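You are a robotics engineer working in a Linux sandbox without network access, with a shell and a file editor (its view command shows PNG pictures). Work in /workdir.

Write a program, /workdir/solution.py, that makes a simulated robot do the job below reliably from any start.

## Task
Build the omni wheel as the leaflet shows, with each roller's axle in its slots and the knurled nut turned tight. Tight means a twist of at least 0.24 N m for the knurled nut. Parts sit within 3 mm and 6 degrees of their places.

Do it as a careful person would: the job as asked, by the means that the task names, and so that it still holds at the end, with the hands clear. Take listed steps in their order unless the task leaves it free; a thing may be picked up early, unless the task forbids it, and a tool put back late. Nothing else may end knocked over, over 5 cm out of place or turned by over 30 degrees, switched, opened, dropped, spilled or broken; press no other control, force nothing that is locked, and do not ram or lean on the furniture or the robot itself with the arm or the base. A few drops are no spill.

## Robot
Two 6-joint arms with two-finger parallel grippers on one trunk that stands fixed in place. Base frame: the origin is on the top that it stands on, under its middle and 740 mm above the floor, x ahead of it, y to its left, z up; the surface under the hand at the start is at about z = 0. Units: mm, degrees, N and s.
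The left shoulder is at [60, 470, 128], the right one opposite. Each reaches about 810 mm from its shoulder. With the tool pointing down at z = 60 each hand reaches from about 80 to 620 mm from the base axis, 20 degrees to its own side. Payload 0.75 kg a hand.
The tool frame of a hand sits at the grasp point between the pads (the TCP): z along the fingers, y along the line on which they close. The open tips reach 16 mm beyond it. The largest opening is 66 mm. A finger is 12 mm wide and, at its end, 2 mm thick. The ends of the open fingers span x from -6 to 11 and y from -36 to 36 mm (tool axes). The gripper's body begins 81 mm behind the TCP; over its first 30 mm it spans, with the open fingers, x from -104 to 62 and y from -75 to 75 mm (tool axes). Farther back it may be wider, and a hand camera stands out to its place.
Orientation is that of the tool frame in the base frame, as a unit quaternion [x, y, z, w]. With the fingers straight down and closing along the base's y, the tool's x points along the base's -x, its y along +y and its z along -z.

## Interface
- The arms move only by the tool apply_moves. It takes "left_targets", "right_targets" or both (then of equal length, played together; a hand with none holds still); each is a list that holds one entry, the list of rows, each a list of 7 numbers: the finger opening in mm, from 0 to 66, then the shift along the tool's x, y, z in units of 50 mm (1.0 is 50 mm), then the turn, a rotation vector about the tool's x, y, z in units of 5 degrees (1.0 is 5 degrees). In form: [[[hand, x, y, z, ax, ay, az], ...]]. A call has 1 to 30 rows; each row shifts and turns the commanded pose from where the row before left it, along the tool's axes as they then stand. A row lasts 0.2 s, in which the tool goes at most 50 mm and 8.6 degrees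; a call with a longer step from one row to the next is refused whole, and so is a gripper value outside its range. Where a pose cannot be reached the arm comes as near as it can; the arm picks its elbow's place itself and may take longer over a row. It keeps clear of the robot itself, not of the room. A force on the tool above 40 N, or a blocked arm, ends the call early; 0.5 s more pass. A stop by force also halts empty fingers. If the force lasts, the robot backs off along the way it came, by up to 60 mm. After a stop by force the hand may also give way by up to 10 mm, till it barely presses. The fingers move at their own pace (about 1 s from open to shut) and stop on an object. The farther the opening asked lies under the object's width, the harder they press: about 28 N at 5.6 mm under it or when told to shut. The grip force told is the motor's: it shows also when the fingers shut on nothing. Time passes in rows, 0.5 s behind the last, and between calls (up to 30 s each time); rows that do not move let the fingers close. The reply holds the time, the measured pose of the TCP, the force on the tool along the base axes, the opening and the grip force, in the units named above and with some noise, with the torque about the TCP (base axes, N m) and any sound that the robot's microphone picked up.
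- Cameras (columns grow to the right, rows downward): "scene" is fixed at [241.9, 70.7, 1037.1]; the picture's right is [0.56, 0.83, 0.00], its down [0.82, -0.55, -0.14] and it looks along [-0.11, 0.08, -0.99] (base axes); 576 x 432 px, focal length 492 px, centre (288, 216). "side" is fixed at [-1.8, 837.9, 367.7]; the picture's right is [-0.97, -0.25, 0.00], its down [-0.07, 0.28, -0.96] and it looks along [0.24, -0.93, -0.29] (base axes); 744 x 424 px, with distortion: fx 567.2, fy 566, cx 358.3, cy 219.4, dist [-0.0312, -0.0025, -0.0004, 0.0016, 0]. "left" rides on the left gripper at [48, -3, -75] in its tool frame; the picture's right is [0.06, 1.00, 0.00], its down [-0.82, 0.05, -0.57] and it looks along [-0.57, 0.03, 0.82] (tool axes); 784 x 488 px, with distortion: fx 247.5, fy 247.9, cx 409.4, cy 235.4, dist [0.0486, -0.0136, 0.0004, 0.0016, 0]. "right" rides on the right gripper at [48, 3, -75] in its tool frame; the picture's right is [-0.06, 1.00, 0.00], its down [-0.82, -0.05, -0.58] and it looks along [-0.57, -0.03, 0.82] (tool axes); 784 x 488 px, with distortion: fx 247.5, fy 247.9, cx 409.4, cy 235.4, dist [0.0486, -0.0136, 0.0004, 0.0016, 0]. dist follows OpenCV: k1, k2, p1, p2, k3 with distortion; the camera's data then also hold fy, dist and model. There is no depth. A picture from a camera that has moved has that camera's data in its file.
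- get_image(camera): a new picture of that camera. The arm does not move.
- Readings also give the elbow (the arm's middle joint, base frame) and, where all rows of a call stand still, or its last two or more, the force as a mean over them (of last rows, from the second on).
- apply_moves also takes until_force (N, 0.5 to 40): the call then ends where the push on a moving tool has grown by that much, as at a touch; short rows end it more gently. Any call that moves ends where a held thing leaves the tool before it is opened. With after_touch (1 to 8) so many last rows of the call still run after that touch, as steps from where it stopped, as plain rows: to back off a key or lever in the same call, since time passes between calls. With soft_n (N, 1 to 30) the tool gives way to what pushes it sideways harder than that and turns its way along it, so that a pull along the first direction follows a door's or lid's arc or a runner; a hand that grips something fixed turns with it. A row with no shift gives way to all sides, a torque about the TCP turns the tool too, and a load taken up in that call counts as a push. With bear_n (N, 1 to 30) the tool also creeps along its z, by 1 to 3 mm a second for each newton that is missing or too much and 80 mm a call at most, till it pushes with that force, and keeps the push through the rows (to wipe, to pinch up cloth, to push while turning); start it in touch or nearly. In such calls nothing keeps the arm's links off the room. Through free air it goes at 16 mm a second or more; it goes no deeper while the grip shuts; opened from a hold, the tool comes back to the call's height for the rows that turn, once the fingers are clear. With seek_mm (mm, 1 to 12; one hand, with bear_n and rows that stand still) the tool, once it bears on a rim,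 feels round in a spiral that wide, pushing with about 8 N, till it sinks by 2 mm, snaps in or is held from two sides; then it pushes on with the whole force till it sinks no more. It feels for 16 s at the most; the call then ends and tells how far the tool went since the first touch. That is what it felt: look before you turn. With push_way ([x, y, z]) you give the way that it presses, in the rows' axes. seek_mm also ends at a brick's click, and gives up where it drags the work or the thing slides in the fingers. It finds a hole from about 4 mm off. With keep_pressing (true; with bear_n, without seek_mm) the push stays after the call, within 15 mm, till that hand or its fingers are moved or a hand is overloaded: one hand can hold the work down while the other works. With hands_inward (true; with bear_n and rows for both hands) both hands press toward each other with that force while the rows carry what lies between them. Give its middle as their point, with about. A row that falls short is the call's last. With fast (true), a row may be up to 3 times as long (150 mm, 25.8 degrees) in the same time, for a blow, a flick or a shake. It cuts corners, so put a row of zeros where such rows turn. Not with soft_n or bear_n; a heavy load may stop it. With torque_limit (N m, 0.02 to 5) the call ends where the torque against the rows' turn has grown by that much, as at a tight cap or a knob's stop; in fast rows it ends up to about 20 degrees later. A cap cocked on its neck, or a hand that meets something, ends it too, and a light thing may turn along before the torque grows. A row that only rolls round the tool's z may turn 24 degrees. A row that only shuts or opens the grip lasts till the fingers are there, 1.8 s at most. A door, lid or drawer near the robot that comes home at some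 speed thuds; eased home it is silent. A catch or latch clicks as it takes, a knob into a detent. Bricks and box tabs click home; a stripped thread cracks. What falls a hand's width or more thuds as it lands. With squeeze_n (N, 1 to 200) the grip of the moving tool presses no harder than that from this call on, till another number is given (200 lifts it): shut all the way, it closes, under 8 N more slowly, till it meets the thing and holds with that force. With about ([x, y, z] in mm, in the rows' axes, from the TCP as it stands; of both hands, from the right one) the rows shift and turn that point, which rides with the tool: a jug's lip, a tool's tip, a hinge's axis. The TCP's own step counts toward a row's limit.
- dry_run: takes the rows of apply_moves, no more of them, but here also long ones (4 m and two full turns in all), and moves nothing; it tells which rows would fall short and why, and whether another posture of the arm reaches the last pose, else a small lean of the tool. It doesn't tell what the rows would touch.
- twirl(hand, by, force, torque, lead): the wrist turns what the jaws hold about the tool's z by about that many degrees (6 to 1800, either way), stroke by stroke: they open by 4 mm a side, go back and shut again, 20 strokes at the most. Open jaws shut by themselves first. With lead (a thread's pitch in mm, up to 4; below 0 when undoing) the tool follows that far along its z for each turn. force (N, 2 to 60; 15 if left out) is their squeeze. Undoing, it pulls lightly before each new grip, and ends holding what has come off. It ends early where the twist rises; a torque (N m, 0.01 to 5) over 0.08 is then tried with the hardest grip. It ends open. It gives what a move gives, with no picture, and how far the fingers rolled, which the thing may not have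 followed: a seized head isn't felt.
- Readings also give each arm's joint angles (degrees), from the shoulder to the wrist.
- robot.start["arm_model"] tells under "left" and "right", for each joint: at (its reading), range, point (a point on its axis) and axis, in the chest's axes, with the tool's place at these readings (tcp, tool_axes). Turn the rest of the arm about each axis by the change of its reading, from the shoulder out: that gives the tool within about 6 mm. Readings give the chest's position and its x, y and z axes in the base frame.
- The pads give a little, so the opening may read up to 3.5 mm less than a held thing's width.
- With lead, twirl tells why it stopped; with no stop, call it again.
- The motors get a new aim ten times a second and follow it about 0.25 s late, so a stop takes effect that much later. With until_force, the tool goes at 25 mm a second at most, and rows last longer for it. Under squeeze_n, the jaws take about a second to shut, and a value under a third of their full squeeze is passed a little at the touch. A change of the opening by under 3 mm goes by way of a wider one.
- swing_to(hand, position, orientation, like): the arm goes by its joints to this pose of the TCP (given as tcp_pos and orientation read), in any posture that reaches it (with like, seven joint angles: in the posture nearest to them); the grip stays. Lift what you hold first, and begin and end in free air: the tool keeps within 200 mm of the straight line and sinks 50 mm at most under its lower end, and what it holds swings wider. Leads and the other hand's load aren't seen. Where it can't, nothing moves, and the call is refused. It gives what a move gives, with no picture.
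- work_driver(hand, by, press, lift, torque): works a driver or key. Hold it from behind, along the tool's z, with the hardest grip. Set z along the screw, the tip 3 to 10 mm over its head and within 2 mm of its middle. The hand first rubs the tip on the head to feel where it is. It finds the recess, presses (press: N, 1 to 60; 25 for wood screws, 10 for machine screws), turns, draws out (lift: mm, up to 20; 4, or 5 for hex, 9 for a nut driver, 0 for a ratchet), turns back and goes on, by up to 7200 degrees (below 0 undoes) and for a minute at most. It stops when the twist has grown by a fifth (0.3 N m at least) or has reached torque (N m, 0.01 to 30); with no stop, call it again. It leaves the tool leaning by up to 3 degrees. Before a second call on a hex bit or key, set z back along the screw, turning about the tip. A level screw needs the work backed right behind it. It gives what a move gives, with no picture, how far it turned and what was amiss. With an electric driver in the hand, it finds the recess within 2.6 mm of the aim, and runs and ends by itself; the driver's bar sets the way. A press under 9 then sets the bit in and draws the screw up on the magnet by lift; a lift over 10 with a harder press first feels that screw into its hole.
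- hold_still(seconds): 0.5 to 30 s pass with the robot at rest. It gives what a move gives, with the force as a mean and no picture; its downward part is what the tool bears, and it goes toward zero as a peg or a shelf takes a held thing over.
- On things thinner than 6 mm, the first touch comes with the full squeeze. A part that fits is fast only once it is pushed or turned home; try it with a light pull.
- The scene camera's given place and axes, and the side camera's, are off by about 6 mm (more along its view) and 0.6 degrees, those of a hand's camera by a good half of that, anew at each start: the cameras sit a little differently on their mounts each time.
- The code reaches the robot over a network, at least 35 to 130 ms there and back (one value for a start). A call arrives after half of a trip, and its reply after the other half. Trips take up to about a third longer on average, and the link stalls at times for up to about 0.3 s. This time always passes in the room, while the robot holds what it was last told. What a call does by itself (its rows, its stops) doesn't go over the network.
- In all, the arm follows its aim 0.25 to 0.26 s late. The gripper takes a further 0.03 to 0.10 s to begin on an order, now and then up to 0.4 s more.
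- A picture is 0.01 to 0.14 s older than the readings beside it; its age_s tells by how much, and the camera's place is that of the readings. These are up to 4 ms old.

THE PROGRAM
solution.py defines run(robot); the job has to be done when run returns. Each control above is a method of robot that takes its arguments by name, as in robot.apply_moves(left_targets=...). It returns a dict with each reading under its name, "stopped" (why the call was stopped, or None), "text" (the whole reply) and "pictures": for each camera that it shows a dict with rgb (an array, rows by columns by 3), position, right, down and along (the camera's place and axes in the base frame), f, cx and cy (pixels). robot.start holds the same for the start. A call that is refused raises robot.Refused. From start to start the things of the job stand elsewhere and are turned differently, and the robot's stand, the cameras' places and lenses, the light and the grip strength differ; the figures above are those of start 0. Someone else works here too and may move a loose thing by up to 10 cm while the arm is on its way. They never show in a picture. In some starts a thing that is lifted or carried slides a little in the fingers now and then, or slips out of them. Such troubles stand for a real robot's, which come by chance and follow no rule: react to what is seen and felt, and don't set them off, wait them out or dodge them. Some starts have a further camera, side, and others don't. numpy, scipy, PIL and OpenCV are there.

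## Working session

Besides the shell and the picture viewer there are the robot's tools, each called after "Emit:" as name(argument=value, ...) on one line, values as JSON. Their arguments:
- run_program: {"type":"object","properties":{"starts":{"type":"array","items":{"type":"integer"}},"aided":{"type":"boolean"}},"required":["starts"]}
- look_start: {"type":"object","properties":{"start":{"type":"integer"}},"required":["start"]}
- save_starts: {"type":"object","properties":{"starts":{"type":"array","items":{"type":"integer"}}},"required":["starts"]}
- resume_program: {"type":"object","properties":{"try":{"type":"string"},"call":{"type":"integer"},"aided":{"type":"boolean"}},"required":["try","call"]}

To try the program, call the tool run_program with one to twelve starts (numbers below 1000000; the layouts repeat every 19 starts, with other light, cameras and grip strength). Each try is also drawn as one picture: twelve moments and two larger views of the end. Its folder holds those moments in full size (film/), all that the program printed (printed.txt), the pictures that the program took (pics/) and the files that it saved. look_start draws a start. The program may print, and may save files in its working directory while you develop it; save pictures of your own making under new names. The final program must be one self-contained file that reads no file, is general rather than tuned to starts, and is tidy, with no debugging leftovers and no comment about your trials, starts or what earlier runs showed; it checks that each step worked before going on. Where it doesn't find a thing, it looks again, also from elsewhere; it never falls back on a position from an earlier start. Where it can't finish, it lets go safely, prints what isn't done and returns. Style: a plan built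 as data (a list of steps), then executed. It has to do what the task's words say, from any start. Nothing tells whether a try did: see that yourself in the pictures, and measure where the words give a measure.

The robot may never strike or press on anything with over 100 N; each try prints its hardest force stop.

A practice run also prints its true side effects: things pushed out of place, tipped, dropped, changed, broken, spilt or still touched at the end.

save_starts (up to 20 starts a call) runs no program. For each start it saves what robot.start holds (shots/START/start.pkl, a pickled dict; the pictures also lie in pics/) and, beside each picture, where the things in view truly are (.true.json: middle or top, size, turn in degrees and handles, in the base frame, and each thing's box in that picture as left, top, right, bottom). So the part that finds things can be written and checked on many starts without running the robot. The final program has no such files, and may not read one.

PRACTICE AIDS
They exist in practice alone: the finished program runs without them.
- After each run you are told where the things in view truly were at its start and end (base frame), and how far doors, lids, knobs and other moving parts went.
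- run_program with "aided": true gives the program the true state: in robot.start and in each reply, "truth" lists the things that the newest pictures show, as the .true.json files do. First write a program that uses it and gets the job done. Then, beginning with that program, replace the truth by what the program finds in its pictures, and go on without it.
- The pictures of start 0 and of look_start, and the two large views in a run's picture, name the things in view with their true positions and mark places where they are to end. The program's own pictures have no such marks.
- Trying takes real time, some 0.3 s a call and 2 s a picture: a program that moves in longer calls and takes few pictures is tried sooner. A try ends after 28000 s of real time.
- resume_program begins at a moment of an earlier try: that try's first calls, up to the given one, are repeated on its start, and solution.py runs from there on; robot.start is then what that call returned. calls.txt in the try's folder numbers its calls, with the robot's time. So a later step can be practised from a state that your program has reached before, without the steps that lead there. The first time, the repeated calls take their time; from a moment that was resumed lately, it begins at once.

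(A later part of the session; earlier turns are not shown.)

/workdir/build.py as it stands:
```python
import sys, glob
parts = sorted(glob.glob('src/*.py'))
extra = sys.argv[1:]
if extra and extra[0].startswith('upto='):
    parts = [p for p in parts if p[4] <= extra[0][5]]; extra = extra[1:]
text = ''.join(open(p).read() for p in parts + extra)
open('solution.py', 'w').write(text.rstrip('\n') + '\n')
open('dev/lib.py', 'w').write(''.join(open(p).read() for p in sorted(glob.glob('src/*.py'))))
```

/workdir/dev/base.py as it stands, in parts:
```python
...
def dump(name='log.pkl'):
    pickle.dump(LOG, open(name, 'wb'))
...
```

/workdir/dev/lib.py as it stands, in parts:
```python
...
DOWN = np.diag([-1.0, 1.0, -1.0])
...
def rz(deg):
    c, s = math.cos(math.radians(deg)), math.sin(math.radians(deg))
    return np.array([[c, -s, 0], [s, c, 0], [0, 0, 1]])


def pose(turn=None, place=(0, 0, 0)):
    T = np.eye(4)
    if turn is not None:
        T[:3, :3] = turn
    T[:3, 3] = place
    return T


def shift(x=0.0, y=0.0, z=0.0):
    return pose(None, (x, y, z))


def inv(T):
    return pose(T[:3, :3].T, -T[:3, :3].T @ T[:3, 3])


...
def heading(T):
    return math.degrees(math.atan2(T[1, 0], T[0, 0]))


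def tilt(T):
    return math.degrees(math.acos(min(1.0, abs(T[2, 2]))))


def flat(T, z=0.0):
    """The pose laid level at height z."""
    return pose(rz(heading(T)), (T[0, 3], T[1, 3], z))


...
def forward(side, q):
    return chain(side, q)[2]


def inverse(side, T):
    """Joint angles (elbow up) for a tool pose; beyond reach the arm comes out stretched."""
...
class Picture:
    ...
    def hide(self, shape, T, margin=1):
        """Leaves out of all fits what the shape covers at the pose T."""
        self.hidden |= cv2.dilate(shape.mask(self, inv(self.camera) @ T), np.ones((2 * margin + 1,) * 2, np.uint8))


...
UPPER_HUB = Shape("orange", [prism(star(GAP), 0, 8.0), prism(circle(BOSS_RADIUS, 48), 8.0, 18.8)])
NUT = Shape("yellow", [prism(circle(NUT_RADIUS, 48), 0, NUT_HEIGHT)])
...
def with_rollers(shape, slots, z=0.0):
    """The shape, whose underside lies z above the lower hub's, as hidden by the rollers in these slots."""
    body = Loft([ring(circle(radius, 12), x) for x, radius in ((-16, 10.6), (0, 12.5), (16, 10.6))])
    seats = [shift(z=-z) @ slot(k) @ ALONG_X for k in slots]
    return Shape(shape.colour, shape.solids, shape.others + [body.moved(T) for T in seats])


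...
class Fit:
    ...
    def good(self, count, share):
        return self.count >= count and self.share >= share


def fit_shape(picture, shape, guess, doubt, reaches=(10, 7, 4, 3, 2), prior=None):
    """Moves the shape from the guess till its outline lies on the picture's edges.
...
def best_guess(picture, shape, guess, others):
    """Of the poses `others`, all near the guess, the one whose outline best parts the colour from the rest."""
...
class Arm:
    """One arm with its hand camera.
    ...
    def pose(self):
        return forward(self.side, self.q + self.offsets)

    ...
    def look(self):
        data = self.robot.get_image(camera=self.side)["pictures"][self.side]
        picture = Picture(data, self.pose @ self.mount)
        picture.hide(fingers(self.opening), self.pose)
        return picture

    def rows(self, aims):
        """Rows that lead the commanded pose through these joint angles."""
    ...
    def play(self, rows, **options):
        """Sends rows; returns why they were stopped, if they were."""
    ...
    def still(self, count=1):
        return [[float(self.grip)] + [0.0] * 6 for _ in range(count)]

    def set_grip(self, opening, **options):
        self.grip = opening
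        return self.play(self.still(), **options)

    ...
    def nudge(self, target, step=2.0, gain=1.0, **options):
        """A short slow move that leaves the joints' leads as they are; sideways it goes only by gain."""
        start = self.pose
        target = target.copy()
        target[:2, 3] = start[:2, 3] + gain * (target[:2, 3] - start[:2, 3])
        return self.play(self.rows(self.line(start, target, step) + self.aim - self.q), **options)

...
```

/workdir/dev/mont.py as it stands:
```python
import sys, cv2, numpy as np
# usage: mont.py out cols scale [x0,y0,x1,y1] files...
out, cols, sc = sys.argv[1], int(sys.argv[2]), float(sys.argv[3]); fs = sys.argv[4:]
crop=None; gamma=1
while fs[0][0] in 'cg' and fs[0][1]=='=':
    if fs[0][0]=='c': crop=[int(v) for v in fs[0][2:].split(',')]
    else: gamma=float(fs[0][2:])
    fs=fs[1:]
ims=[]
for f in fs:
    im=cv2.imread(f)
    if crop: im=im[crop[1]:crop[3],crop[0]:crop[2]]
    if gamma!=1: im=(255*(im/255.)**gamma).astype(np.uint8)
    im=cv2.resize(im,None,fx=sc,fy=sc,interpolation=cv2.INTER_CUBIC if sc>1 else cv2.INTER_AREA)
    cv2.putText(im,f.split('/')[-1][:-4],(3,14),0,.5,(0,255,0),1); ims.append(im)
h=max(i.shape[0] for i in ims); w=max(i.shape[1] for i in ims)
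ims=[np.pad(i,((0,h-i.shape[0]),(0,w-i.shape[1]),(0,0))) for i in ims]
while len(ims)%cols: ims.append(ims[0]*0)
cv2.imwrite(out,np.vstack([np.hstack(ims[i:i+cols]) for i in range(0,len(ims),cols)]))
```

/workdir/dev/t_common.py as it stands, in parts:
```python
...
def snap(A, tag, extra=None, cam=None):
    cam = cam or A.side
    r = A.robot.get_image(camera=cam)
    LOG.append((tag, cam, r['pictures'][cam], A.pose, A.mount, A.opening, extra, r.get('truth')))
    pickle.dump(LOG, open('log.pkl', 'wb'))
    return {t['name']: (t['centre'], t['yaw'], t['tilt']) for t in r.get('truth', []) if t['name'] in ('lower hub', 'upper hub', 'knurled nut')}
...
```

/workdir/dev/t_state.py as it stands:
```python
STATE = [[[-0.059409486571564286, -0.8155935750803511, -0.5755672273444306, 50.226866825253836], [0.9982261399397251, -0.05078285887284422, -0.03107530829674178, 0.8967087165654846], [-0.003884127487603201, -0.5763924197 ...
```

View /workdir/v/scenes_a.png

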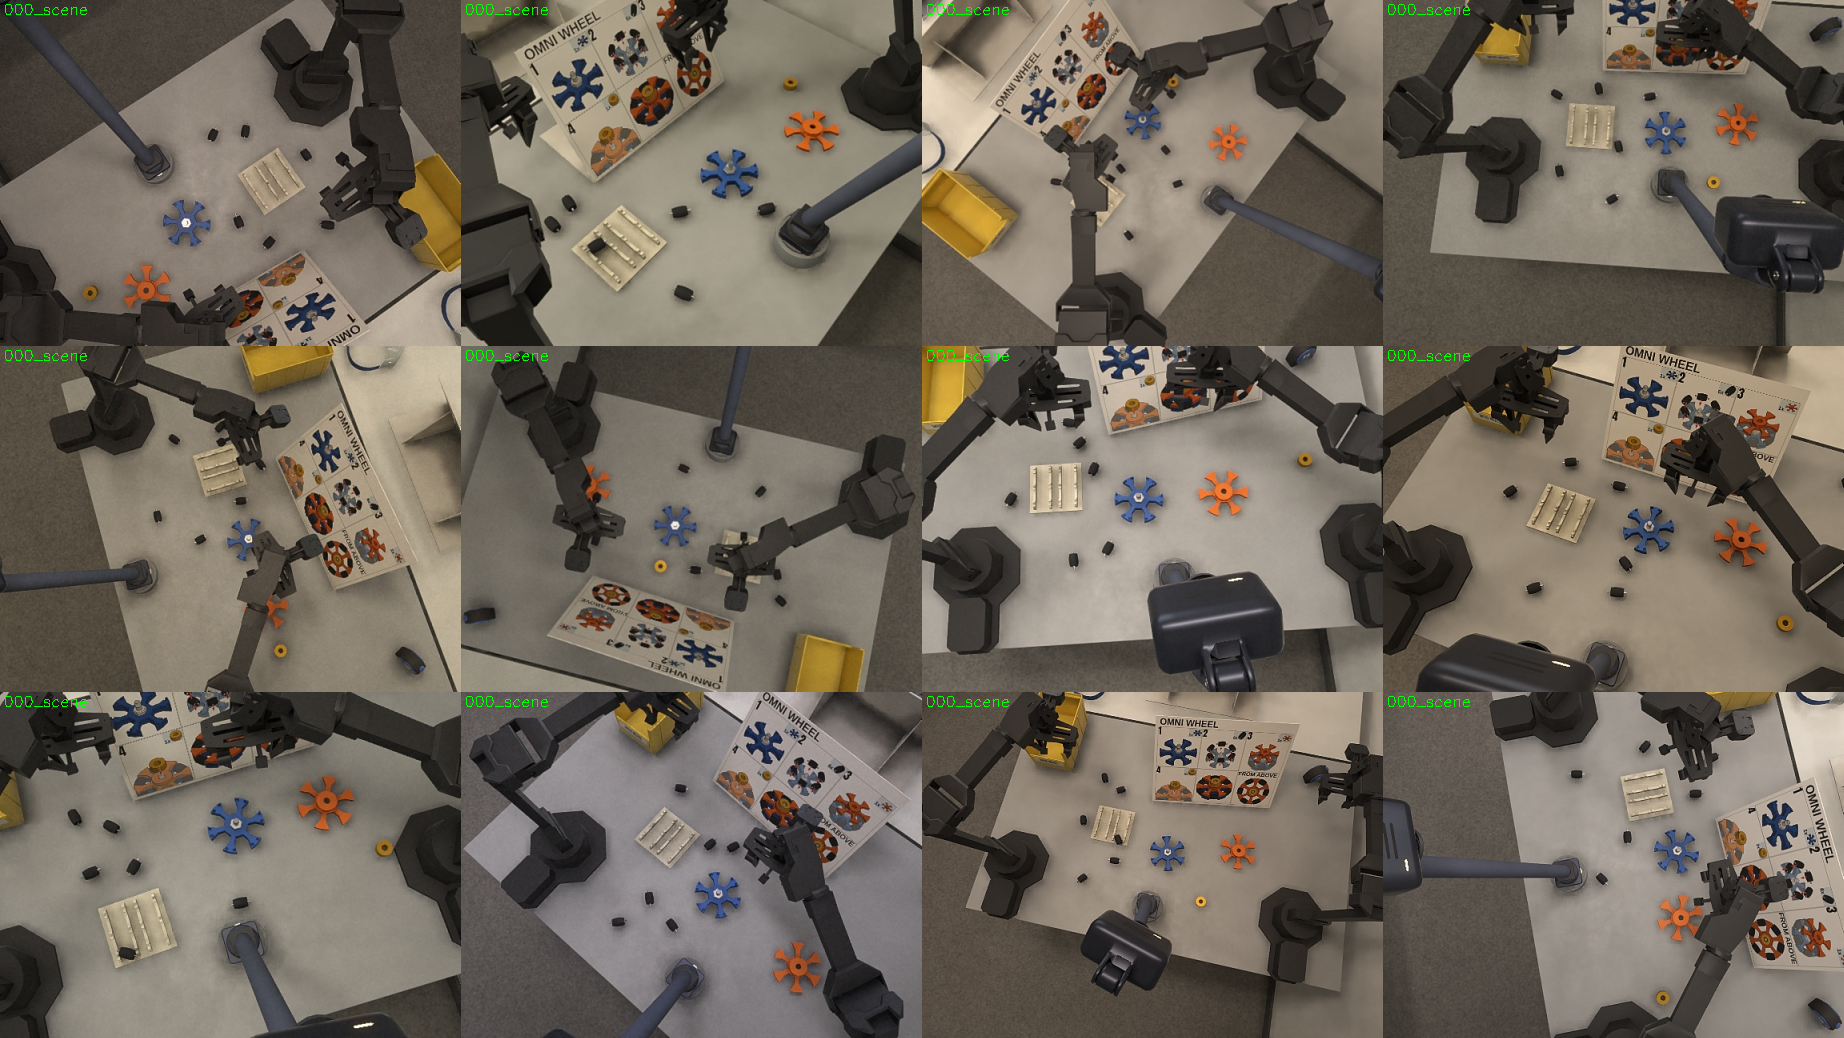

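View /workdir/v/scenes_b.png

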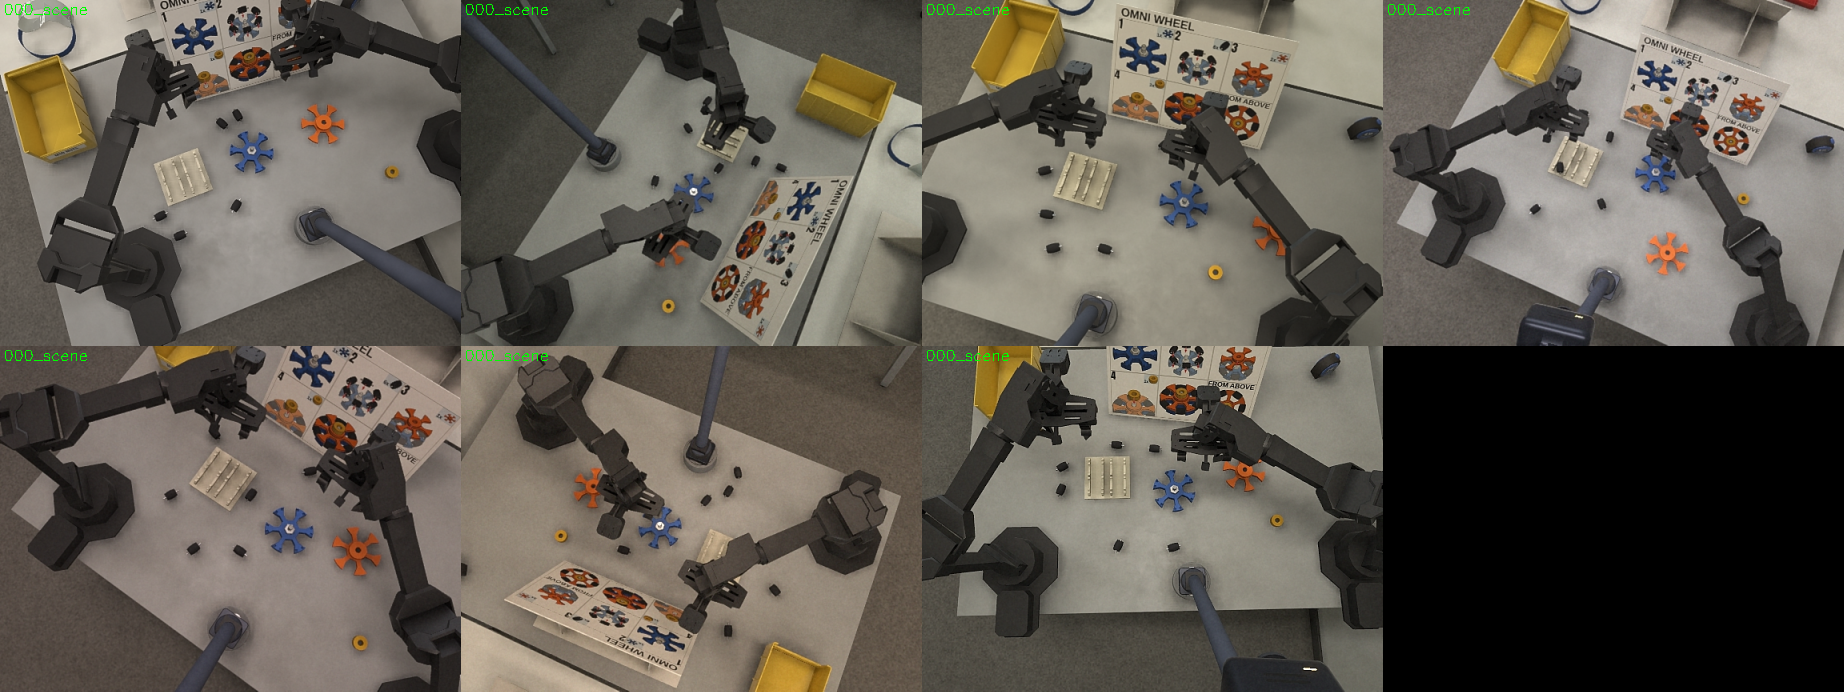

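```bash
cd /workdir && cat > dev/t_nut.py <<'EOF'
def run(robot):
    A = Arm(robot, 'right')
    A.mount, A.offsets, hub, A.command, P, rel = [np.array(x) for x in STATE]
    A.aim = inverse(A.side, A.command); A.grip = 26
    W = [hub @ shift(z=16)]
    def show(tag, pic=True):
        d = A.pose[:3, 3] - P[:3, 3]
        print(tag, round(A.reply['t']), d, round(A.q[5], 1), A.force, A.torque[2], A.opening, A.reply['right_grasp_force'], A.reply['stopped'])
        if pic: print('    ', list(snap(A, tag, W[0]).values()))
    def wheel():
        pic = A.look()
        g = best_guess(pic, with_rollers(UPPER_HUB, range(6), 16), W[0], [W[0] @ pose(rz(a)) for a in range(-30, 30, 3)])
        pic.hide(NUT, pose(None, W[0][:3, 3] + [0, 0, 22]), 4); pic.hide(NUT, pose(None, W[0][:3, 3] + [0, 0, 30]), 4)
        h = fit_shape(pic, with_rollers(UPPER_HUB, range(6), 16), g, (3, 3, 2, .5, .5, 5))
        print('     wheel', h.pose[:3, 3], round(heading(h.pose), 1), h.count, round(h.share, 2), (inv(A.pose) @ h.pose)[:3, 3])
        if h.good(50, .5): W[0] = flat(h.pose, 16)
    def roll(deg, per, lead=0, **o):
        n = math.ceil(abs(deg) / per)
        A.command = A.command @ pose(rz(deg), (0, 0, lead)); A.aim = inverse(A.side, A.command)
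        return A.play([[float(A.grip), 0, 0, lead / n / 50, 0, 0, deg / n / 5]] * n, **o)
    A.nudge(shift(z=-4) @ P, gain=0.7); show('touch'); wheel()
    for i in range(9):
        st = roll(150 - A.q[5], 24, 1.2, torque_limit=0.2); show('turn'); wheel()
        if st: break
        A.set_grip(44); show('open', False)
        roll(-150 - A.q[5], 24); show('back', False)
        A.set_grip(26); show('shut', False)
    pickle.dump((A.mount, A.offsets, hub, A.command, P, rel), open('state.pkl', 'wb'))
EOF
python3 build.py dev/t_common.py dev/t_state.py dev/t_nut.py; ls shots/*/pics/*side.png
```

```text
shots/0/pics/000_side.png
shots/1/pics/000_side.png
shots/10/pics/000_side.png
shots/11/pics/000_side.png
shots/12/pics/000_side.png
shots/13/pics/000_side.png
shots/14/pics/000_side.png
shots/15/pics/000_side.png
shots/16/pics/000_side.png
shots/17/pics/000_side.png
shots/18/pics/000_side.png
shots/2/pics/000_side.png
shots/3/pics/000_side.png
shots/4/pics/000_side.png
shots/5/pics/000_side.png
shots/6/pics/000_side.png
shots/7/pics/000_side.png
shots/8/pics/000_side.png
shots/9/pics/000_side.png
```

Emit:
resume_program(try="012_start4", call=258, aided=true)

```text
start 4: the program ran to its end; ended at 440 s after 57 calls; force stops 0; side effects: ow nut is still touched; picture: runs/016_start4/film.png
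truly, at the start (base frame, mm): lower hub middle [323.0, 7.0, 23.0], turned 22.0 degrees; roller middle [93.0, 149.0, 12.0], turned 86.0 degrees; roller middle [336.0, 121.0, 12.0], turned -11.0 degrees; roller middle [191.0, 48.0, 12.0], turned 12.0 degrees; roller middle [345.0, 355.0, 12.0], turned 32.0 degrees; roller middle [203.0, 359.0, 12.0], turned -53.0 degrees; roller middle [424.0, 209.0, 12.0], turned -71.0 degrees; upper hub middle [310.0, -191.0, 10.0], turned -37.0 degrees; knurled nut middle [313.0, -312.0, 8.0], turned 82.0 degrees; roller holder middle [305.0, 230.0, 10.0], turned -90.0 degrees; leaflet middle [587.0, 16.0, 133.0], turned -85.0 degrees; parts bin middle [590.0, 500.0, 63.0], turned -90.0 degrees
truly, at the end (base frame, mm): lower hub middle [321.0, 7.0, 23.0], turned 60.0 degrees; roller middle [347.0, 52.0, 13.0], turned 151.0 degrees; roller middle [295.0, 52.0, 13.0], turned 31.0 degrees; roller middle [270.0, 6.0, 13.0], turned -90.0 degrees; roller middle [296.0, -39.0, 13.0], turned -30.0 degrees; roller middle [270.0, 330.0, 12.0], turned 68.0 degrees; roller middle [374.0, 7.0, 13.0], turned -89.0 degrees; upper hub middle [321.0, 7.0, 26.0], turned 0.0 degrees; knurled nut middle [321.0, 7.0, 47.0], turned 85.0 degrees; roller holder middle [305.0, 230.0, 10.0], turned -90.0 degrees; leaflet middle [587.0, 16.0, 133.0], turned -85.0 degrees; parts bin middle [590.0, 500.0, 63.0], turned -90.0 degrees
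42.62]
open 391 [-1.37 -0.06 -7.48] 149.9 [2.6 4.3 2.5] 0.08 44.0 0.1 None
back 394 [-1.17  0.26 -7.05] -149.3 [-1.3 -3.2  0.3] 0.02 44.0 0.0 None
shut 395 [-1.17  0.35 -7.05] -149.8 [0.4 1.7 1.8] -0.02 32.0 25.8 None
turn 398 [-1.48  0.15 -7.78] 148.8 [2.9 4.7 2.3] 0.05 32.0 25.1 None
     [([321.0, 6.0, 23.0], -78.0, 0), ([321.0, 6.0, 26.0], -138.0, 0), ([321.0, 6.0, 50.0], -157.0, 0)]
     wheel [334.53  -2.26  16.67] -19.5 224 0.84 [-0.76 -0.45 42.25]
open 399 [-1.08  0.35 -7.87] 149.5 [2.1 3.6 0.7] -0.02 44.0 0.1 None
back 402 [-1.28  0.25 -8.18] -149.4 [0.7 1.4 0.9] 0.0 44.0 0.0 None
shut 404 [-0.98  0.46 -8.25] -149.8 [3.1 4.5 3.2] 0.02 32.0 25.9 None
turn 407 [-1.78  0.55 -8.7 ] 149.3 [1.9 4.9 0.1] -0.02 32.0 26.3 None
     [([321.0, 7.0, 23.0], 116.0, 0), ([321.0, 7.0, 26.0], 56.0, 0), ([321.0, 7.0, 50.0], -97.0, 0)]
     wheel [334.7   -1.9   16.86] -4.9 212 0.82 [-0.93  0.04 41.14]
open 408 [ -1.49   0.17 -10.47] 150.1 [4.7 7.4 1.4] 0.01 44.0 0.1 None
back 411 [-1.39  0.87 -9.87] -149.3 [3.4 6.1 1.6] -0.01 44.0 0.0 None
shut 412 [ -1.4    0.67 -10.07] -149.9 [1.6 3.6 1.2] 0.0 32.0 25.5 None
turn 415 [ -1.49   0.27 -10.57] 149.0 [1.5 1.7 0.8] 0.05 32.0 25.3 None
     [([321.0, 6.0, 23.0], -35.0, 0), ([321.0, 6.0, 26.0], -95.0, 0), ([321.0, 6.0, 49.0], -36.0, 0)]
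     wheel [335.08  -2.44  16.79] 23.5 238 0.88 [-1.17  0.02 39.34]
open 417 [ -1.19   0.38 -10.65] 149.7 [3.6 5.3 1.6] -0.01 44.0 0.0 None
back 420 [-0.89  0.37 -9.44] -148.9 [1.  2.2 1.8] -0.01 44.0 0.1 None
shut 421 [-1.29  0.67 -9.57] -149.5 [3.8 5.3 5.2] -0.06 32.0 26.4 None
turn 424 [ -0.7    0.37 -10.44] 148.9 [3.5 4.9 3.3] 0.07 32.0 26.3 None
     [([322.0, 7.0, 24.0], -50.0, 0), ([322.0, 7.0, 27.0], -110.0, 0), ([322.0, 7.0, 48.0], 24.0, 1)]
     wheel [335.88  -2.13  17.29] 8.9 216 0.86 [-1.02 -0.08 38.97]
open 426 [ -1.22   1.58 -10.99] 149.5 [2.8 4.9 1.1] 0.04 44.0 0.1 None
back 429 [ -1.42  -0.22 -14.07] -149.4 [0.7 1.8 1.1] -0.05 44.0 0.0 None
shut 431 [ -1.99  -1.21 -13.54] -149.6 [-5.3 -8.1  1.2] -0.03 32.0 32.9 None
turn 434 [ -1.61   0.18 -13.48] 149.3 [-6.8 -9.7 -0.1] -0.06 32.0 32.1 None
     [([321.0, 8.0, 24.0], 61.0, 0), ([321.0, 8.0, 27.0], 1.0, 0), ([320.0, 8.0, 48.0], 85.0, 0)]
     wheel [334.53  -0.01  17.13] -0.7 228 0.84 [ 1.4  -0.11 36.1 ]
open 435 [ -1.41   0.19 -13.45] 149.7 [-2.6 -4.9  0.2] 0.0 44.0 0.0 None
back 438 [ -1.51   0.38 -13.38] -149.1 [ 0.3 -0.3  0.7] -0.02 44.0 0.0 None
shut 440 [ -1.41   0.48 -13.37] -149.8 [2.1 1.3 2.2] 0.04 32.0 28.8 None
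```

```bash
cd /workdir && cat runs/016_start4/printed.txt; ls runs/016_start4
```

```text
touch 361 [ 0.54 -0.45 -3.01] 4.0 [ 6.5 10.7  6.7] -0.01 32.0 28.3 None
     [([323.0, 6.0, 23.0], 23.0, 0), ([323.0, 5.0, 26.0], -38.0, 0), ([323.0, 6.0, 53.0], 104.0, 0)]
     wheel [336.87  -2.54  16.65] 21.0 254 0.95 [ 0.31 -0.26 47.04]
turn 363 [-0.26 -0.72 -3.5 ] 149.7 [-4.4 -8.5 -4.4] -0.01 32.0 29.2 None
     [([322.0, 6.0, 23.0], -23.0, 0), ([322.0, 6.0, 26.0], -83.0, 0), ([322.0, 6.0, 53.0], -41.0, 0)]
     wheel [335.52  -2.4   16.69] 36.0 212 0.8 [-0.01 -0.53 46.5 ]
open 365 [-0.16 -0.82 -3.48] 150.1 [1.7 2.1 0.9] 0.01 44.0 0.1 None
back 368 [-0.46 -0.18 -3.75] -149.1 [1.8 2.8 1.7] 0.0 44.0 0.0 None
shut 369 [-0.37  0.21 -4.37] -149.7 [-1.2 -3.2  0.9] -0.02 32.0 29.0 None
turn 372 [-1.07  0.22 -4.5 ] 149.0 [-0.4 -0.8  0.5] 0.01 32.0 28.9 None
     [([321.0, 7.0, 23.0], 126.0, 0), ([322.0, 7.0, 26.0], 66.0, 0), ([321.0, 7.0, 52.0], 20.0, 0)]
     wheel [335.45  -1.96  16.85] 4.8 208 0.85 [-0.66  0.09 45.35]
open 373 [-0.67  0.63 -4.67] 149.8 [2.6 3.4 0.8] 0.09 44.0 0.1 None
back 377 [-1.16 -0.07 -5.18] -149.1 [-0.4  0.2  0.4] 0.05 44.0 0.0 None
shut 378 [-0.86  0.14 -5.15] -149.6 [1.2 1.4 0.7] 0.02 32.0 26.3 None
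turn 381 [-0.86  0.34 -5.05] 149.1 [-1.6 -3.6 -0.6] -0.01 32.0 25.8 None
     [([322.0, 7.0, 24.0], -86.0, 0), ([321.0, 7.0, 27.0], -146.0, 0), ([322.0, 7.0, 52.0], 81.0, 0)]
     wheel [335.13  -1.72  17.17] -27.0 209 0.78 [-0.43 -0.53 44.47]
open 382 [-1.17  0.93 -5.49] 150.0 [0.5 1.3 0. ] 0.01 44.0 0.0 None
back 385 [-1.87 -0.15 -7.08] -149.5 [-2.4 -3.2 -1. ] 0.04 44.0 0.1 None
shut 386 [-1.96 -0.15 -6.98] -150.1 [-1.4 -2.  -0.4] -0.01 32.0 25.3 None
turn 389 [-1.57 -0.06 -7.39] 149.0 [-0.1  0.5  0.4] 0.05 32.0 26.0 None
     [([321.0, 7.0, 23.0], 77.0, 0), ([321.0, 7.0, 26.0], 17.0, 0), ([321.0, 7.0, 51.0], 142.0, 0)]
     wheel [334.76  -1.1   16.7 ] -43.8 230 0.86 [ 0.58  0.05 42.62]
open 391 [-1.37 -0.06 -7.48] 149.9 [2.6 4.3 2.5] 0.08 44.0 0.1 None
back 394 [-1.17  0.26 -7.05] -149.3 [-1.3 -3.2  0.3] 0.02 44.0 0.0 None
shut 395 [-1.17  0.35 -7.05] -149.8 [0.4 1.7 1.8] -0.02 32.0 25.8 None
turn 398 [-1.48  0.15 -7.78] 148.8 [2.9 4.7 2.3] 0.05 32.0 25.1 None
     [([321.0, 6.0, 23.0], -78.0, 0), ([321.0, 6.0, 26.0], -138.0, 0), ([321.0, 6.0, 50.0], -157.0, 0)]
     wheel [334.53  -2.26  16.67] -19.5 224 0.84 [-0.76 -0.45 42.25]
open 399 [-1.08  0.35 -7.87] 149.5 [2.1 3.6 0.7] -0.02 44.0 0.1 None
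back 402 [-1.28  0.25 -8.18] -149.4 [0.7 1.4 0.9] 0.0 44.0 0.0 None
shut 404 [-0.98  0.46 -8.25] -149.8 [3.1 4.5 3.2] 0.02 32.0 25.9 None
turn 407 [-1.78  0.55 -8.7 ] 149.3 [1.9 4.9 0.1] -0.02 32.0 26.3 None
     [([321.0, 7.0, 23.0], 116.0, 0), ([321.0, 7.0, 26.0], 56.0, 0), ([321.0, 7.0, 50.0], -97.0, 0)]
     wheel [334.7   -1.9   16.86] -4.9 212 0.82 [-0.93  0.04 41.14]
open 408 [ -1.49   0.17 -10.47] 150.1 [4.7 7.4 1.4] 0.01 44.0 0.1 None
back 411 [-1.39  0.87 -9.87] -149.3 [3.4 6.1 1.6] -0.01 44.0 0.0 None
shut 412 [ -1.4    0.67 -10.07] -149.9 [1.6 3.6 1.2] 0.0 32.0 25.5 None
turn 415 [ -1.49   0.27 -10.57] 149.0 [1.5 1.7 0.8] 0.05 32.0 25.3 None
     [([321.0, 6.0, 23.0], -35.0, 0), ([321.0, 6.0, 26.0], -95.0, 0), ([321.0, 6.0, 49.0], -36.0, 0)]
     wheel [335.08  -2.44  16.79] 23.5 238 0.88 [-1.17  0.02 39.34]
open 417 [ -1.19   0.38 -10.65] 149.7 [3.6 5.3 1.6] -0.01 44.0 0.0 None
back 420 [-0.89  0.37 -9.44] -148.9 [1.  2.2 1.8] -0.01 44.0 0.1 None
shut 421 [-1.29  0.67 -9.57] -149.5 [3.8 5.3 5.2] -0.06 32.0 26.4 None
turn 424 [ -0.7    0.37 -10.44] 148.9 [3.5 4.9 3.3] 0.07 32.0 26.3 None
     [([322.0, 7.0, 24.0], -50.0, 0), ([322.0, 7.0, 27.0], -110.0, 0), ([322.0, 7.0, 48.0], 24.0, 1)]
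     wheel [335.88  -2.13  17.29] 8.9 216 0.86 [-1.02 -0.08 38.97]
open 426 [ -1.22   1.58 -10.99] 149.5 [2.8 4.9 1.1] 0.04 44.0 0.1 None
back 429 [ -1.42  -0.22 -14.07] -149.4 [0.7 1.8 1.1] -0.05 44.0 0.0 None
shut 431 [ -1.99  -1.21 -13.54] -149.6 [-5.3 -8.1  1.2] -0.03 32.0 32.9 None
turn 434 [ -1.61   0.18 -13.48] 149.3 [-6.8 -9.7 -0.1] -0.06 32.0 32.1 None
     [([321.0, 8.0, 24.0], 61.0, 0), ([321.0, 8.0, 27.0], 1.0, 0), ([320.0, 8.0, 48.0], 85.0, 0)]
     wheel [334.53  -0.01  17.13] -0.7 228 0.84 [ 1.4  -0.11 36.1 ]
open 435 [ -1.41   0.19 -13.45] 149.7 [-2.6 -4.9  0.2] 0.0 44.0 0.0 None
back 438 [ -1.51   0.38 -13.38] -149.1 [ 0.3 -0.3  0.7] -0.02 44.0 0.0 None
shut 440 [ -1.41   0.48 -13.37] -149.8 [2.1 1.3 2.2] 0.04 32.0 28.8 None
calls.txt
film
film.png
log.pkl
pics
printed.txt
solution.py
state.pkl
```

```bash
cd /workdir
cat > dev/t_nut.py <<'EOF'
def run(robot):
    A = Arm(robot, 'right')
    A.mount, A.offsets, hub, A.command, P, rel = [np.array(x) for x in STATE]
    A.aim = inverse(A.side, A.command); A.grip = 26
    W = [hub @ shift(z=16)]
    def show(tag, pic=True):
        d = A.pose[:3, 3] - P[:3, 3]
        print(tag, round(A.reply['t']), d, round(A.q[5], 1), 'tilt %.1f' % tilt(A.pose), A.force, A.torque[2], A.opening, A.reply['stopped'], 'lead', A.aim - A.q)
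        if pic: print('    ', list(snap(A, tag, W[0]).values()))
    def wheel():
        pic = A.look()
        g = best_guess(pic, with_rollers(UPPER_HUB, range(6), 16), W[0], [W[0] @ pose(rz(a)) for a in range(-30, 30, 3)])
        pic.hide(NUT, pose(None, W[0][:3, 3] + [0, 0, 22]), 4); pic.hide(NUT, pose(None, W[0][:3, 3] + [0, 0, 30]), 4)
        h = fit_shape(pic, with_rollers(UPPER_HUB, range(6), 16), g, (3, 3, 2, .5, .5, 5))
        print('     wheel', h.pose[:3, 3], round(heading(h.pose), 1), h.count, round(h.share, 2), (inv(A.pose) @ h.pose)[:3, 3])
        if h.good(50, .5): W[0] = flat(h.pose, 16)
    def lead(F):
        z = forward(A.side, A.q)[2, 3]
        J = np.array([forward(A.side, A.q + .01 * e)[2, 3] - z for e in np.eye(6)]) * 100 * 57.3 / 1000
        return -F * J * np.array([0, .6, .35, 0, 0, 0])
    def roll(deg, per, **o):
        n = math.ceil(abs(deg) / per)
        A.command = A.command @ pose(rz(deg)); A.aim = inverse(A.side, A.command)
        return A.play([[float(A.grip), 0, 0, 0, 0, 0, deg / n / 5]] * n, **o)
    def lean(d):
        a = A.aim.copy(); return A.play(A.rows([a + d * k / 3 for k in (1, 2, 3)]))
    A.nudge(shift(z=-2) @ P, gain=0.7); show('touch'); wheel()
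    for i in range(9):
        d = lead(8); lean(d); show('press', False)
        st = roll(150 - A.q[5], 24, torque_limit=0.15); show('turn'); wheel()
        if st: break
        lean(-d); show('ease', False)
        A.set_grip(44)
        roll(-150 - A.q[5], 24); show('back', False)
        T = A.pose.copy(); T[:2, 3] = W[0][:2, 3]; T[:3, :3] = rz(heading(T) + 180) @ DOWN; T[2, 3] = P[2, 3] - 1.46 * (i + .5) - 1
        A.nudge(T, gain=.7)
        A.set_grip(26); show('shut', False)
    print(A.reply['text'][-400:])
    A.play(A.still(3)); show('rest')
    pickle.dump((A.mount, A.offsets, hub, A.command, P, rel), open('state.pkl', 'wb'))
EOF
python3 build.py dev/t_common.py dev/t_state.py dev/t_nut.py; python3 dev/mont.py v/pole.png 2 1.2 g=0.7 shots/8/pics/000_side.png shots/11/pics/000_side.png shots/1/pics/000_side.png shots/3/pics/000_side.png
```

```text
(no output)
```

Emit:
resume_program(try="012_start4", call=258, aided=true)

```text
start 4: the program ran to its end; ended at 452 s after 72 calls; force stops 0; side effects: ow nut is still touched; picture: runs/017_start4/film.png
truly, at the start (base frame, mm): lower hub middle [323.0, 7.0, 23.0], turned 22.0 degrees; roller middle [93.0, 149.0, 12.0], turned 86.0 degrees; roller middle [336.0, 121.0, 12.0], turned -11.0 degrees; roller middle [191.0, 48.0, 12.0], turned 12.0 degrees; roller middle [345.0, 355.0, 12.0], turned 32.0 degrees; roller middle [203.0, 359.0, 12.0], turned -53.0 degrees; roller middle [424.0, 209.0, 12.0], turned -71.0 degrees; upper hub middle [310.0, -191.0, 10.0], turned -37.0 degrees; knurled nut middle [313.0, -312.0, 8.0], turned 82.0 degrees; roller holder middle [305.0, 230.0, 10.0], turned -90.0 degrees; leaflet middle [587.0, 16.0, 133.0], turned -85.0 degrees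; parts bin middle [590.0, 500.0, 63.0], turned -90.0 degrees
truly, at the end (base frame, mm): lower hub middle [316.0, -3.0, 23.0], turned 8.0 degrees; roller middle [368.0, 5.0, 13.0], turned 98.0 degrees; roller middle [336.0, 46.0, 13.0], turned -22.0 degrees; roller middle [284.0, 38.0, 13.0], turned -142.0 degrees; roller middle [265.0, -11.0, 13.0], turned -82.0 degrees; roller middle [270.0, 330.0, 12.0], turned 68.0 degrees; roller middle [349.0, -43.0, 13.0], turned -142.0 degrees; upper hub middle [316.0, -3.0, 26.0], turned -52.0 degrees; knurled nut middle [316.0, -3.0, 44.0], turned -71.0 degrees; roller holder middle [305.0, 230.0, 10.0], turned -90.0 degrees; leaflet middle [587.0, 16.0, 133.0], turned -85.0 degrees; parts bin middle [590.0, 500.0, 63.0], turned -90.0 degrees
8.3] 0.05 32.0 None lead [ 0.2   0.49 -0.16 -0.27  0.17  1.05]
     [([318.0, -1.0, 23.0], 18.0, 0), ([318.0, -1.0, 26.0], -42.0, 0), ([318.0, -1.0, 45.0], -97.0, 0)]
     wheel [331.47  -9.19  16.56] 16.7 228 0.88 [-0.79 -0.01 39.8 ]
ease 429 [-3.88 -7.13 -9.98] 150.0 tilt 0.5 [-2.  -4.   0.4] 0.0 32.0 None lead [ 0.19 -2.09 -0.87  0.03 -0.01  0.05]
back 433 [-3.58 -6.12 -7.76] -149.3 tilt 0.2 [ 4.3  5.9 -0.9] 0.0 44.0 None lead [ 0.16 -1.96 -0.66  0.02 -0.02 -0.65]
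shut 435 [ -3.6   -5.9  -10.15] -150.0 tilt 0.1 [1.4 2.9 1. ] -0.05 32.0 None lead [ 0.13 -2.3  -0.27  0.13 -0.    0.01]
press 436 [ -3.72  -6.28 -10.44] -150.0 tilt 0.3 [ 6.5 11.4 13.2] 0.04 32.0 None lead [0.14 0.49 0.08 0.13 0.41 0.01]
turn 439 [ -5.12  -6.99 -12.1 ] 149.2 tilt 0.1 [ 2.8  5.3 11.8] 0.06 32.0 None lead [ 0.13  0.44 -0.15 -0.07  0.36  0.81]
     [([318.0, -2.0, 23.0], 16.0, 0), ([318.0, -2.0, 26.0], -44.0, 0), ([318.0, -2.0, 44.0], -37.0, 0)]
     wheel [331.14 -10.17  16.42] 15.3 230 0.88 [-1.46 -0.04 38.18]
ease 441 [ -5.31  -7.5  -11.61] 149.7 tilt 0.3 [-3.3 -5.   0. ] -0.04 32.0 None lead [ 0.14 -2.11 -0.9  -0.07  0.11  0.31]
back 445 [-4.32 -5.69 -9.68] -149.1 tilt 0.4 [ 3.5  5.2 -1.8] -0.02 44.0 None lead [ 0.13 -2.01 -0.71 -0.07  0.41 -0.59]
shut 448 [-4.62 -6.99 -9.28] -149.7 tilt 0.2 [ 7.3 13.2  1.2] 0.04 32.0 None lead [ 0.15 -1.93 -0.6  -0.15  0.44  0.01]
press 449 [-4.61 -7.08 -9.46] -149.6 tilt 0.2 [ 5.   9.7 15.8] 0.01 32.0 None lead [ 0.12  0.61  0.18 -0.06  0.46 -0.09]
turn 450 [ -4.8   -9.16 -11.3 ] -109.7 tilt 0.4 [-0.2  0.6 -0.3] -0.01 32.4 stopped in row 4 (right hand): the torque grew by the amount asked; the commanded pose is now the measured one lead [0. 0. 0. 0. 0. 0.]
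     [([316.0, -3.0, 23.0], 8.0, 0), ([316.0, -3.0, 26.0], -52.0, 0), ([316.0, -3.0, 44.0], -71.0, 0)]
     wheel [329.51 -10.7   16.67] 6.0 193 0.73 [-2.05 -0.2  38.72]
.4
right_grasp_force: 27.2
right_joint angles: [59.5, 40.1, 0.0, 62.0, 3.8, 78.7, -109.7]
right_elbow: [181.1, -264.0, 319.1]
right joints allow a turn about the tool's z of: [280.0, -60.0]
chest position: [-0.1, -0.0, 127.9]
chest axes: [[1.0, 0.0, 0.0], [0.0, 1.0, 0.0], [0.0, 0.0, 1.0]]
stopped in row 4 (right hand): the torque grew by the amount asked; the commanded pose is now the measured one
rest 452 [ -4.8   -9.06 -11.31] -110.5 tilt 0.4 [ 0.  -0.5 -0.4] -0.01 32.4 None lead [-0.   -0.02  0.03 -0.   -0.01  0.8 ]
     [([316.0, -3.0, 23.0], 8.0, 0), ([316.0, -3.0, 26.0], -52.0, 0), ([316.0, -3.0, 44.0], -71.0, 0)]
```

```bash
cd /workdir && cat runs/017_start4/printed.txt
```

```text
touch 361 [ 0.25 -0.86 -2.83] 4.0 tilt 0.2 [4.5 5.7 1.1] 0.04 32.0 None lead [ 0.35 -1.45 -0.19 -0.16 -0.3   0.65]
     [([323.0, 5.0, 23.0], 22.0, 0), ([322.0, 5.0, 26.0], -38.0, 0), ([323.0, 5.0, 53.0], 104.0, 0)]
     wheel [336.48  -2.74  16.76] 21.1 249 0.94 [-0.04 -0.08 47.11]
press 362 [ 0.35 -0.84 -3.17] 4.2 tilt 0.3 [ 5.3  6.9 17.3] -0.01 32.0 None lead [ 0.29  1.17  0.5   0.05 -0.14  0.45]
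turn 365 [ 0.15 -1.94 -4.18] 149.4 tilt 0.4 [ 4.1  4.9 19.9] 0.12 32.0 None lead [ 0.33  1.24  0.17  0.04 -0.06  1.05]
     [([323.0, 5.0, 23.0], 22.0, 0), ([322.0, 5.0, 26.0], -37.0, 0), ([323.0, 5.0, 52.0], -41.0, 0)]
     wheel [336.03  -3.41  16.48] 21.3 232 0.86 [ 0.58 -0.29 46.04]
ease 366 [ 0.05 -1.83 -3.97] 150.2 tilt 0.4 [3.8 5.2 3.3] 0.0 32.0 None lead [ 0.31 -1.3  -0.68  0.06 -0.02  0.25]
back 370 [-0.74 -0.19 -2.97] -149.3 tilt 0.2 [1.4 2.7 0.4] 0.01 44.0 None lead [ 0.16 -1.28 -0.53  0.04  0.08 -0.45]
shut 372 [-1.65 -0.9  -5.02] -150.2 tilt 0.2 [4.3 6.9 0.9] 0.01 32.0 None lead [ 0.01 -1.53 -0.71  0.07  0.28  0.24]
press 374 [-1.46 -1.32 -5.45] -150.2 tilt 0.3 [ 3.4  4.6 18. ] 0.0 32.0 None lead [ 0.09  1.03  0.07 -0.04  0.26  0.24]
turn 377 [-1.16 -2.67 -7.1 ] 149.3 tilt 0.8 [-0.2 -0.7 13.2] 0.06 32.0 None lead [ 0.22  0.77  0.21 -0.13 -0.12  0.94]
     [([321.0, 5.0, 23.0], 22.0, 0), ([321.0, 5.0, 26.0], -38.0, 0), ([321.0, 5.0, 51.0], 20.0, 0)]
     wheel [334.65  -3.82  16.43] 21.0 242 0.87 [ 1.01  0.1  43.16]
ease 379 [-1.26 -2.67 -6.9 ] 149.8 tilt 0.8 [ 2.   1.6 -0.2] 0.01 32.0 None lead [ 0.21 -1.79 -0.61 -0.13 -0.14  0.44]
back 383 [-0.46 -0.76 -4.06] -149.2 tilt 0.3 [4.9 6.7 0.9] 0.02 44.0 None lead [ 0.15 -1.76 -0.1  -0.05 -0.19 -0.36]
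shut 385 [-1.27 -1.93 -6.76] -149.7 tilt 0.3 [ 8.  12.8  3.4] -0.02 32.0 None lead [ 0.2  -2.16 -0.06 -0.15 -0.16  0.21]
press 386 [-1.28 -2.07 -6.98] -149.6 tilt 0.1 [ 7.6 11.4 15.2] 0.02 32.0 None lead [ 0.13  0.83 -0.03  0.06  0.65  0.11]
turn 390 [-2.07 -3.18 -8.8 ] 149.3 tilt 0.4 [-1.  -4.   8.7] 0.07 32.0 None lead [ 0.12  0.69 -0.15  0.06  0.45  0.81]
     [([320.0, 3.0, 23.0], 21.0, 0), ([320.0, 3.0, 26.0], -39.0, 0), ([320.0, 3.0, 49.0], 81.0, 0)]
     wheel [333.99  -5.21  16.28] 19.8 232 0.85 [-0.06 -0.11 41.62]
ease 391 [-2.07 -3.19 -8.62] 149.8 tilt 0.3 [3.7 5.5 0.1] 0.02 32.0 None lead [ 0.15 -1.87 -0.96 -0.03  0.44  0.31]
back 395 [-1.96 -3.29 -6.29] -149.4 tilt 0.4 [ 1.6  2.4 -1.6] 0.0 44.0 None lead [ 0.13 -1.75 -0.72  0.06  0.08 -0.29]
shut 397 [-1.96 -3.2  -6.11] -149.8 tilt 0.3 [ 4.3  7.2 -0.3] -0.01 32.0 None lead [ 0.13 -2.17 -0.24  0.09 -0.28  0.06]
press 398 [-1.87 -3.27 -6.27] -149.8 tilt 0.1 [-0.6  1.1 10.4] 0.07 32.0 None lead [0.11 0.66 0.08 0.18 0.25 0.06]
turn 402 [-2.58 -3.68 -7.83] 149.0 tilt 0.3 [ 0.8 -0.9  9.2] 0.02 32.0 None lead [ 0.13  0.56 -0.04 -0.01  0.23  1.06]
     [([320.0, 2.0, 23.0], 20.0, 0), ([320.0, 3.0, 26.0], -40.0, 0), ([320.0, 2.0, 48.0], 142.0, 0)]
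     wheel [333.49  -5.97  16.38] 19.1 234 0.88 [-0.44 -0.06 42.49]
ease 403 [-2.78 -3.89 -7.56] 149.7 tilt 0.4 [-3.2 -6.1 -0.1] -0.05 32.0 None lead [ 0.16 -2.02 -0.8  -0.1   0.08  0.36]
back 407 [-1.98 -2.99 -5.72] -149.2 tilt 0.1 [ 2.8  5.2 -1.1] -0.02 44.0 None lead [ 0.15 -1.92 -0.62 -0.01  0.16 -0.44]
shut 409 [-1.99 -3.27 -6.4 ] -149.6 tilt 0.2 [ 8.2 13.   1.4] 0.02 32.0 None lead [ 0.19 -1.93 -0.65 -0.07  0.43 -0.  ]
press 410 [-2.58 -4.25 -6.79] -149.6 tilt 0.0 [ 1.6  5.4 12.3] 0.01 32.0 None lead [ 0.15  0.74 -0.08  0.02  0.38 -0.  ]
turn 414 [-4.48 -4.95 -8.26] 149.4 tilt 0.5 [-1.2 -2.2  8.1] 0.03 32.0 None lead [ 0.1   0.65 -0.22 -0.2   0.14  0.6 ]
     [([318.0, 0.0, 23.0], 19.0, 0), ([318.0, 0.0, 26.0], -41.0, 0), ([318.0, 0.0, 46.0], -158.0, 0)]
     wheel [331.64  -8.06  16.67] 17.6 227 0.88 [-1.21  0.05 41.78]
ease 416 [-4.37 -5.05 -8.04] 149.7 tilt 0.5 [-1.7 -1.9  0.6] 0.02 32.0 None lead [ 0.08 -1.92 -1.   -0.11  0.08  0.3 ]
back 420 [-3.38 -4.35 -6.52] -149.5 tilt 0.1 [-2.5 -2.1 -2.3] -0.02 44.0 None lead [ 0.13 -1.82 -0.88 -0.09  0.2  -0.3 ]
shut 422 [-3.19 -5.82 -8.66] -149.8 tilt 0.1 [ 5.9  9.8 -1. ] 0.02 32.0 None lead [ 0.18 -2.04 -0.7   0.03  0.18  0.05]
press 423 [-3.29 -6.12 -8.86] -149.8 tilt 0.2 [ 4.2  6.6 15.6] 0.04 32.0 None lead [0.19 0.54 0.04 0.03 0.19 0.05]
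turn 427 [ -4.6   -6.54 -10.34] 149.0 tilt 0.4 [-0.8 -0.5  8.3] 0.05 32.0 None lead [ 0.2   0.49 -0.16 -0.27  0.17  1.05]
     [([318.0, -1.0, 23.0], 18.0, 0), ([318.0, -1.0, 26.0], -42.0, 0), ([318.0, -1.0, 45.0], -97.0, 0)]
     wheel [331.47  -9.19  16.56] 16.7 228 0.88 [-0.79 -0.01 39.8 ]
ease 429 [-3.88 -7.13 -9.98] 150.0 tilt 0.5 [-2.  -4.   0.4] 0.0 32.0 None lead [ 0.19 -2.09 -0.87  0.03 -0.01  0.05]
back 433 [-3.58 -6.12 -7.76] -149.3 tilt 0.2 [ 4.3  5.9 -0.9] 0.0 44.0 None lead [ 0.16 -1.96 -0.66  0.02 -0.02 -0.65]
shut 435 [ -3.6   -5.9  -10.15] -150.0 tilt 0.1 [1.4 2.9 1. ] -0.05 32.0 None lead [ 0.13 -2.3  -0.27  0.13 -0.    0.01]
press 436 [ -3.72  -6.28 -10.44] -150.0 tilt 0.3 [ 6.5 11.4 13.2] 0.04 32.0 None lead [0.14 0.49 0.08 0.13 0.41 0.01]
turn 439 [ -5.12  -6.99 -12.1 ] 149.2 tilt 0.1 [ 2.8  5.3 11.8] 0.06 32.0 None lead [ 0.13  0.44 -0.15 -0.07  0.36  0.81]
     [([318.0, -2.0, 23.0], 16.0, 0), ([318.0, -2.0, 26.0], -44.0, 0), ([318.0, -2.0, 44.0], -37.0, 0)]
     wheel [331.14 -10.17  16.42] 15.3 230 0.88 [-1.46 -0.04 38.18]
ease 441 [ -5.31  -7.5  -11.61] 149.7 tilt 0.3 [-3.3 -5.   0. ] -0.04 32.0 None lead [ 0.14 -2.11 -0.9  -0.07  0.11  0.31]
back 445 [-4.32 -5.69 -9.68] -149.1 tilt 0.4 [ 3.5  5.2 -1.8] -0.02 44.0 None lead [ 0.13 -2.01 -0.71 -0.07  0.41 -0.59]
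shut 448 [-4.62 -6.99 -9.28] -149.7 tilt 0.2 [ 7.3 13.2  1.2] 0.04 32.0 None lead [ 0.15 -1.93 -0.6  -0.15  0.44  0.01]
press 449 [-4.61 -7.08 -9.46] -149.6 tilt 0.2 [ 5.   9.7 15.8] 0.01 32.0 None lead [ 0.12  0.61  0.18 -0.06  0.46 -0.09]
turn 450 [ -4.8   -9.16 -11.3 ] -109.7 tilt 0.4 [-0.2  0.6 -0.3] -0.01 32.4 stopped in row 4 (right hand): the torque grew by the amount asked; the commanded pose is now the measured one lead [0. 0. 0. 0. 0. 0.]
     [([316.0, -3.0, 23.0], 8.0, 0), ([316.0, -3.0, 26.0], -52.0, 0), ([316.0, -3.0, 44.0], -71.0, 0)]
     wheel [329.51 -10.7   16.67] 6.0 193 0.73 [-2.05 -0.2  38.72]
.4
right_grasp_force: 27.2
right_joint angles: [59.5, 40.1, 0.0, 62.0, 3.8, 78.7, -109.7]
right_elbow: [181.1, -264.0, 319.1]
right joints allow a turn about the tool's z of: [280.0, -60.0]
chest position: [-0.1, -0.0, 127.9]
chest axes: [[1.0, 0.0, 0.0], [0.0, 1.0, 0.0], [0.0, 0.0, 1.0]]
stopped in row 4 (right hand): the torque grew by the amount asked; the commanded pose is now the measured one
rest 452 [ -4.8   -9.06 -11.31] -110.5 tilt 0.4 [ 0.  -0.5 -0.4] -0.01 32.4 None lead [-0.   -0.02  0.03 -0.   -0.01  0.8 ]
     [([316.0, -3.0, 23.0], 8.0, 0), ([316.0, -3.0, 26.0], -52.0, 0), ([316.0, -3.0, 44.0], -71.0, 0)]
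```

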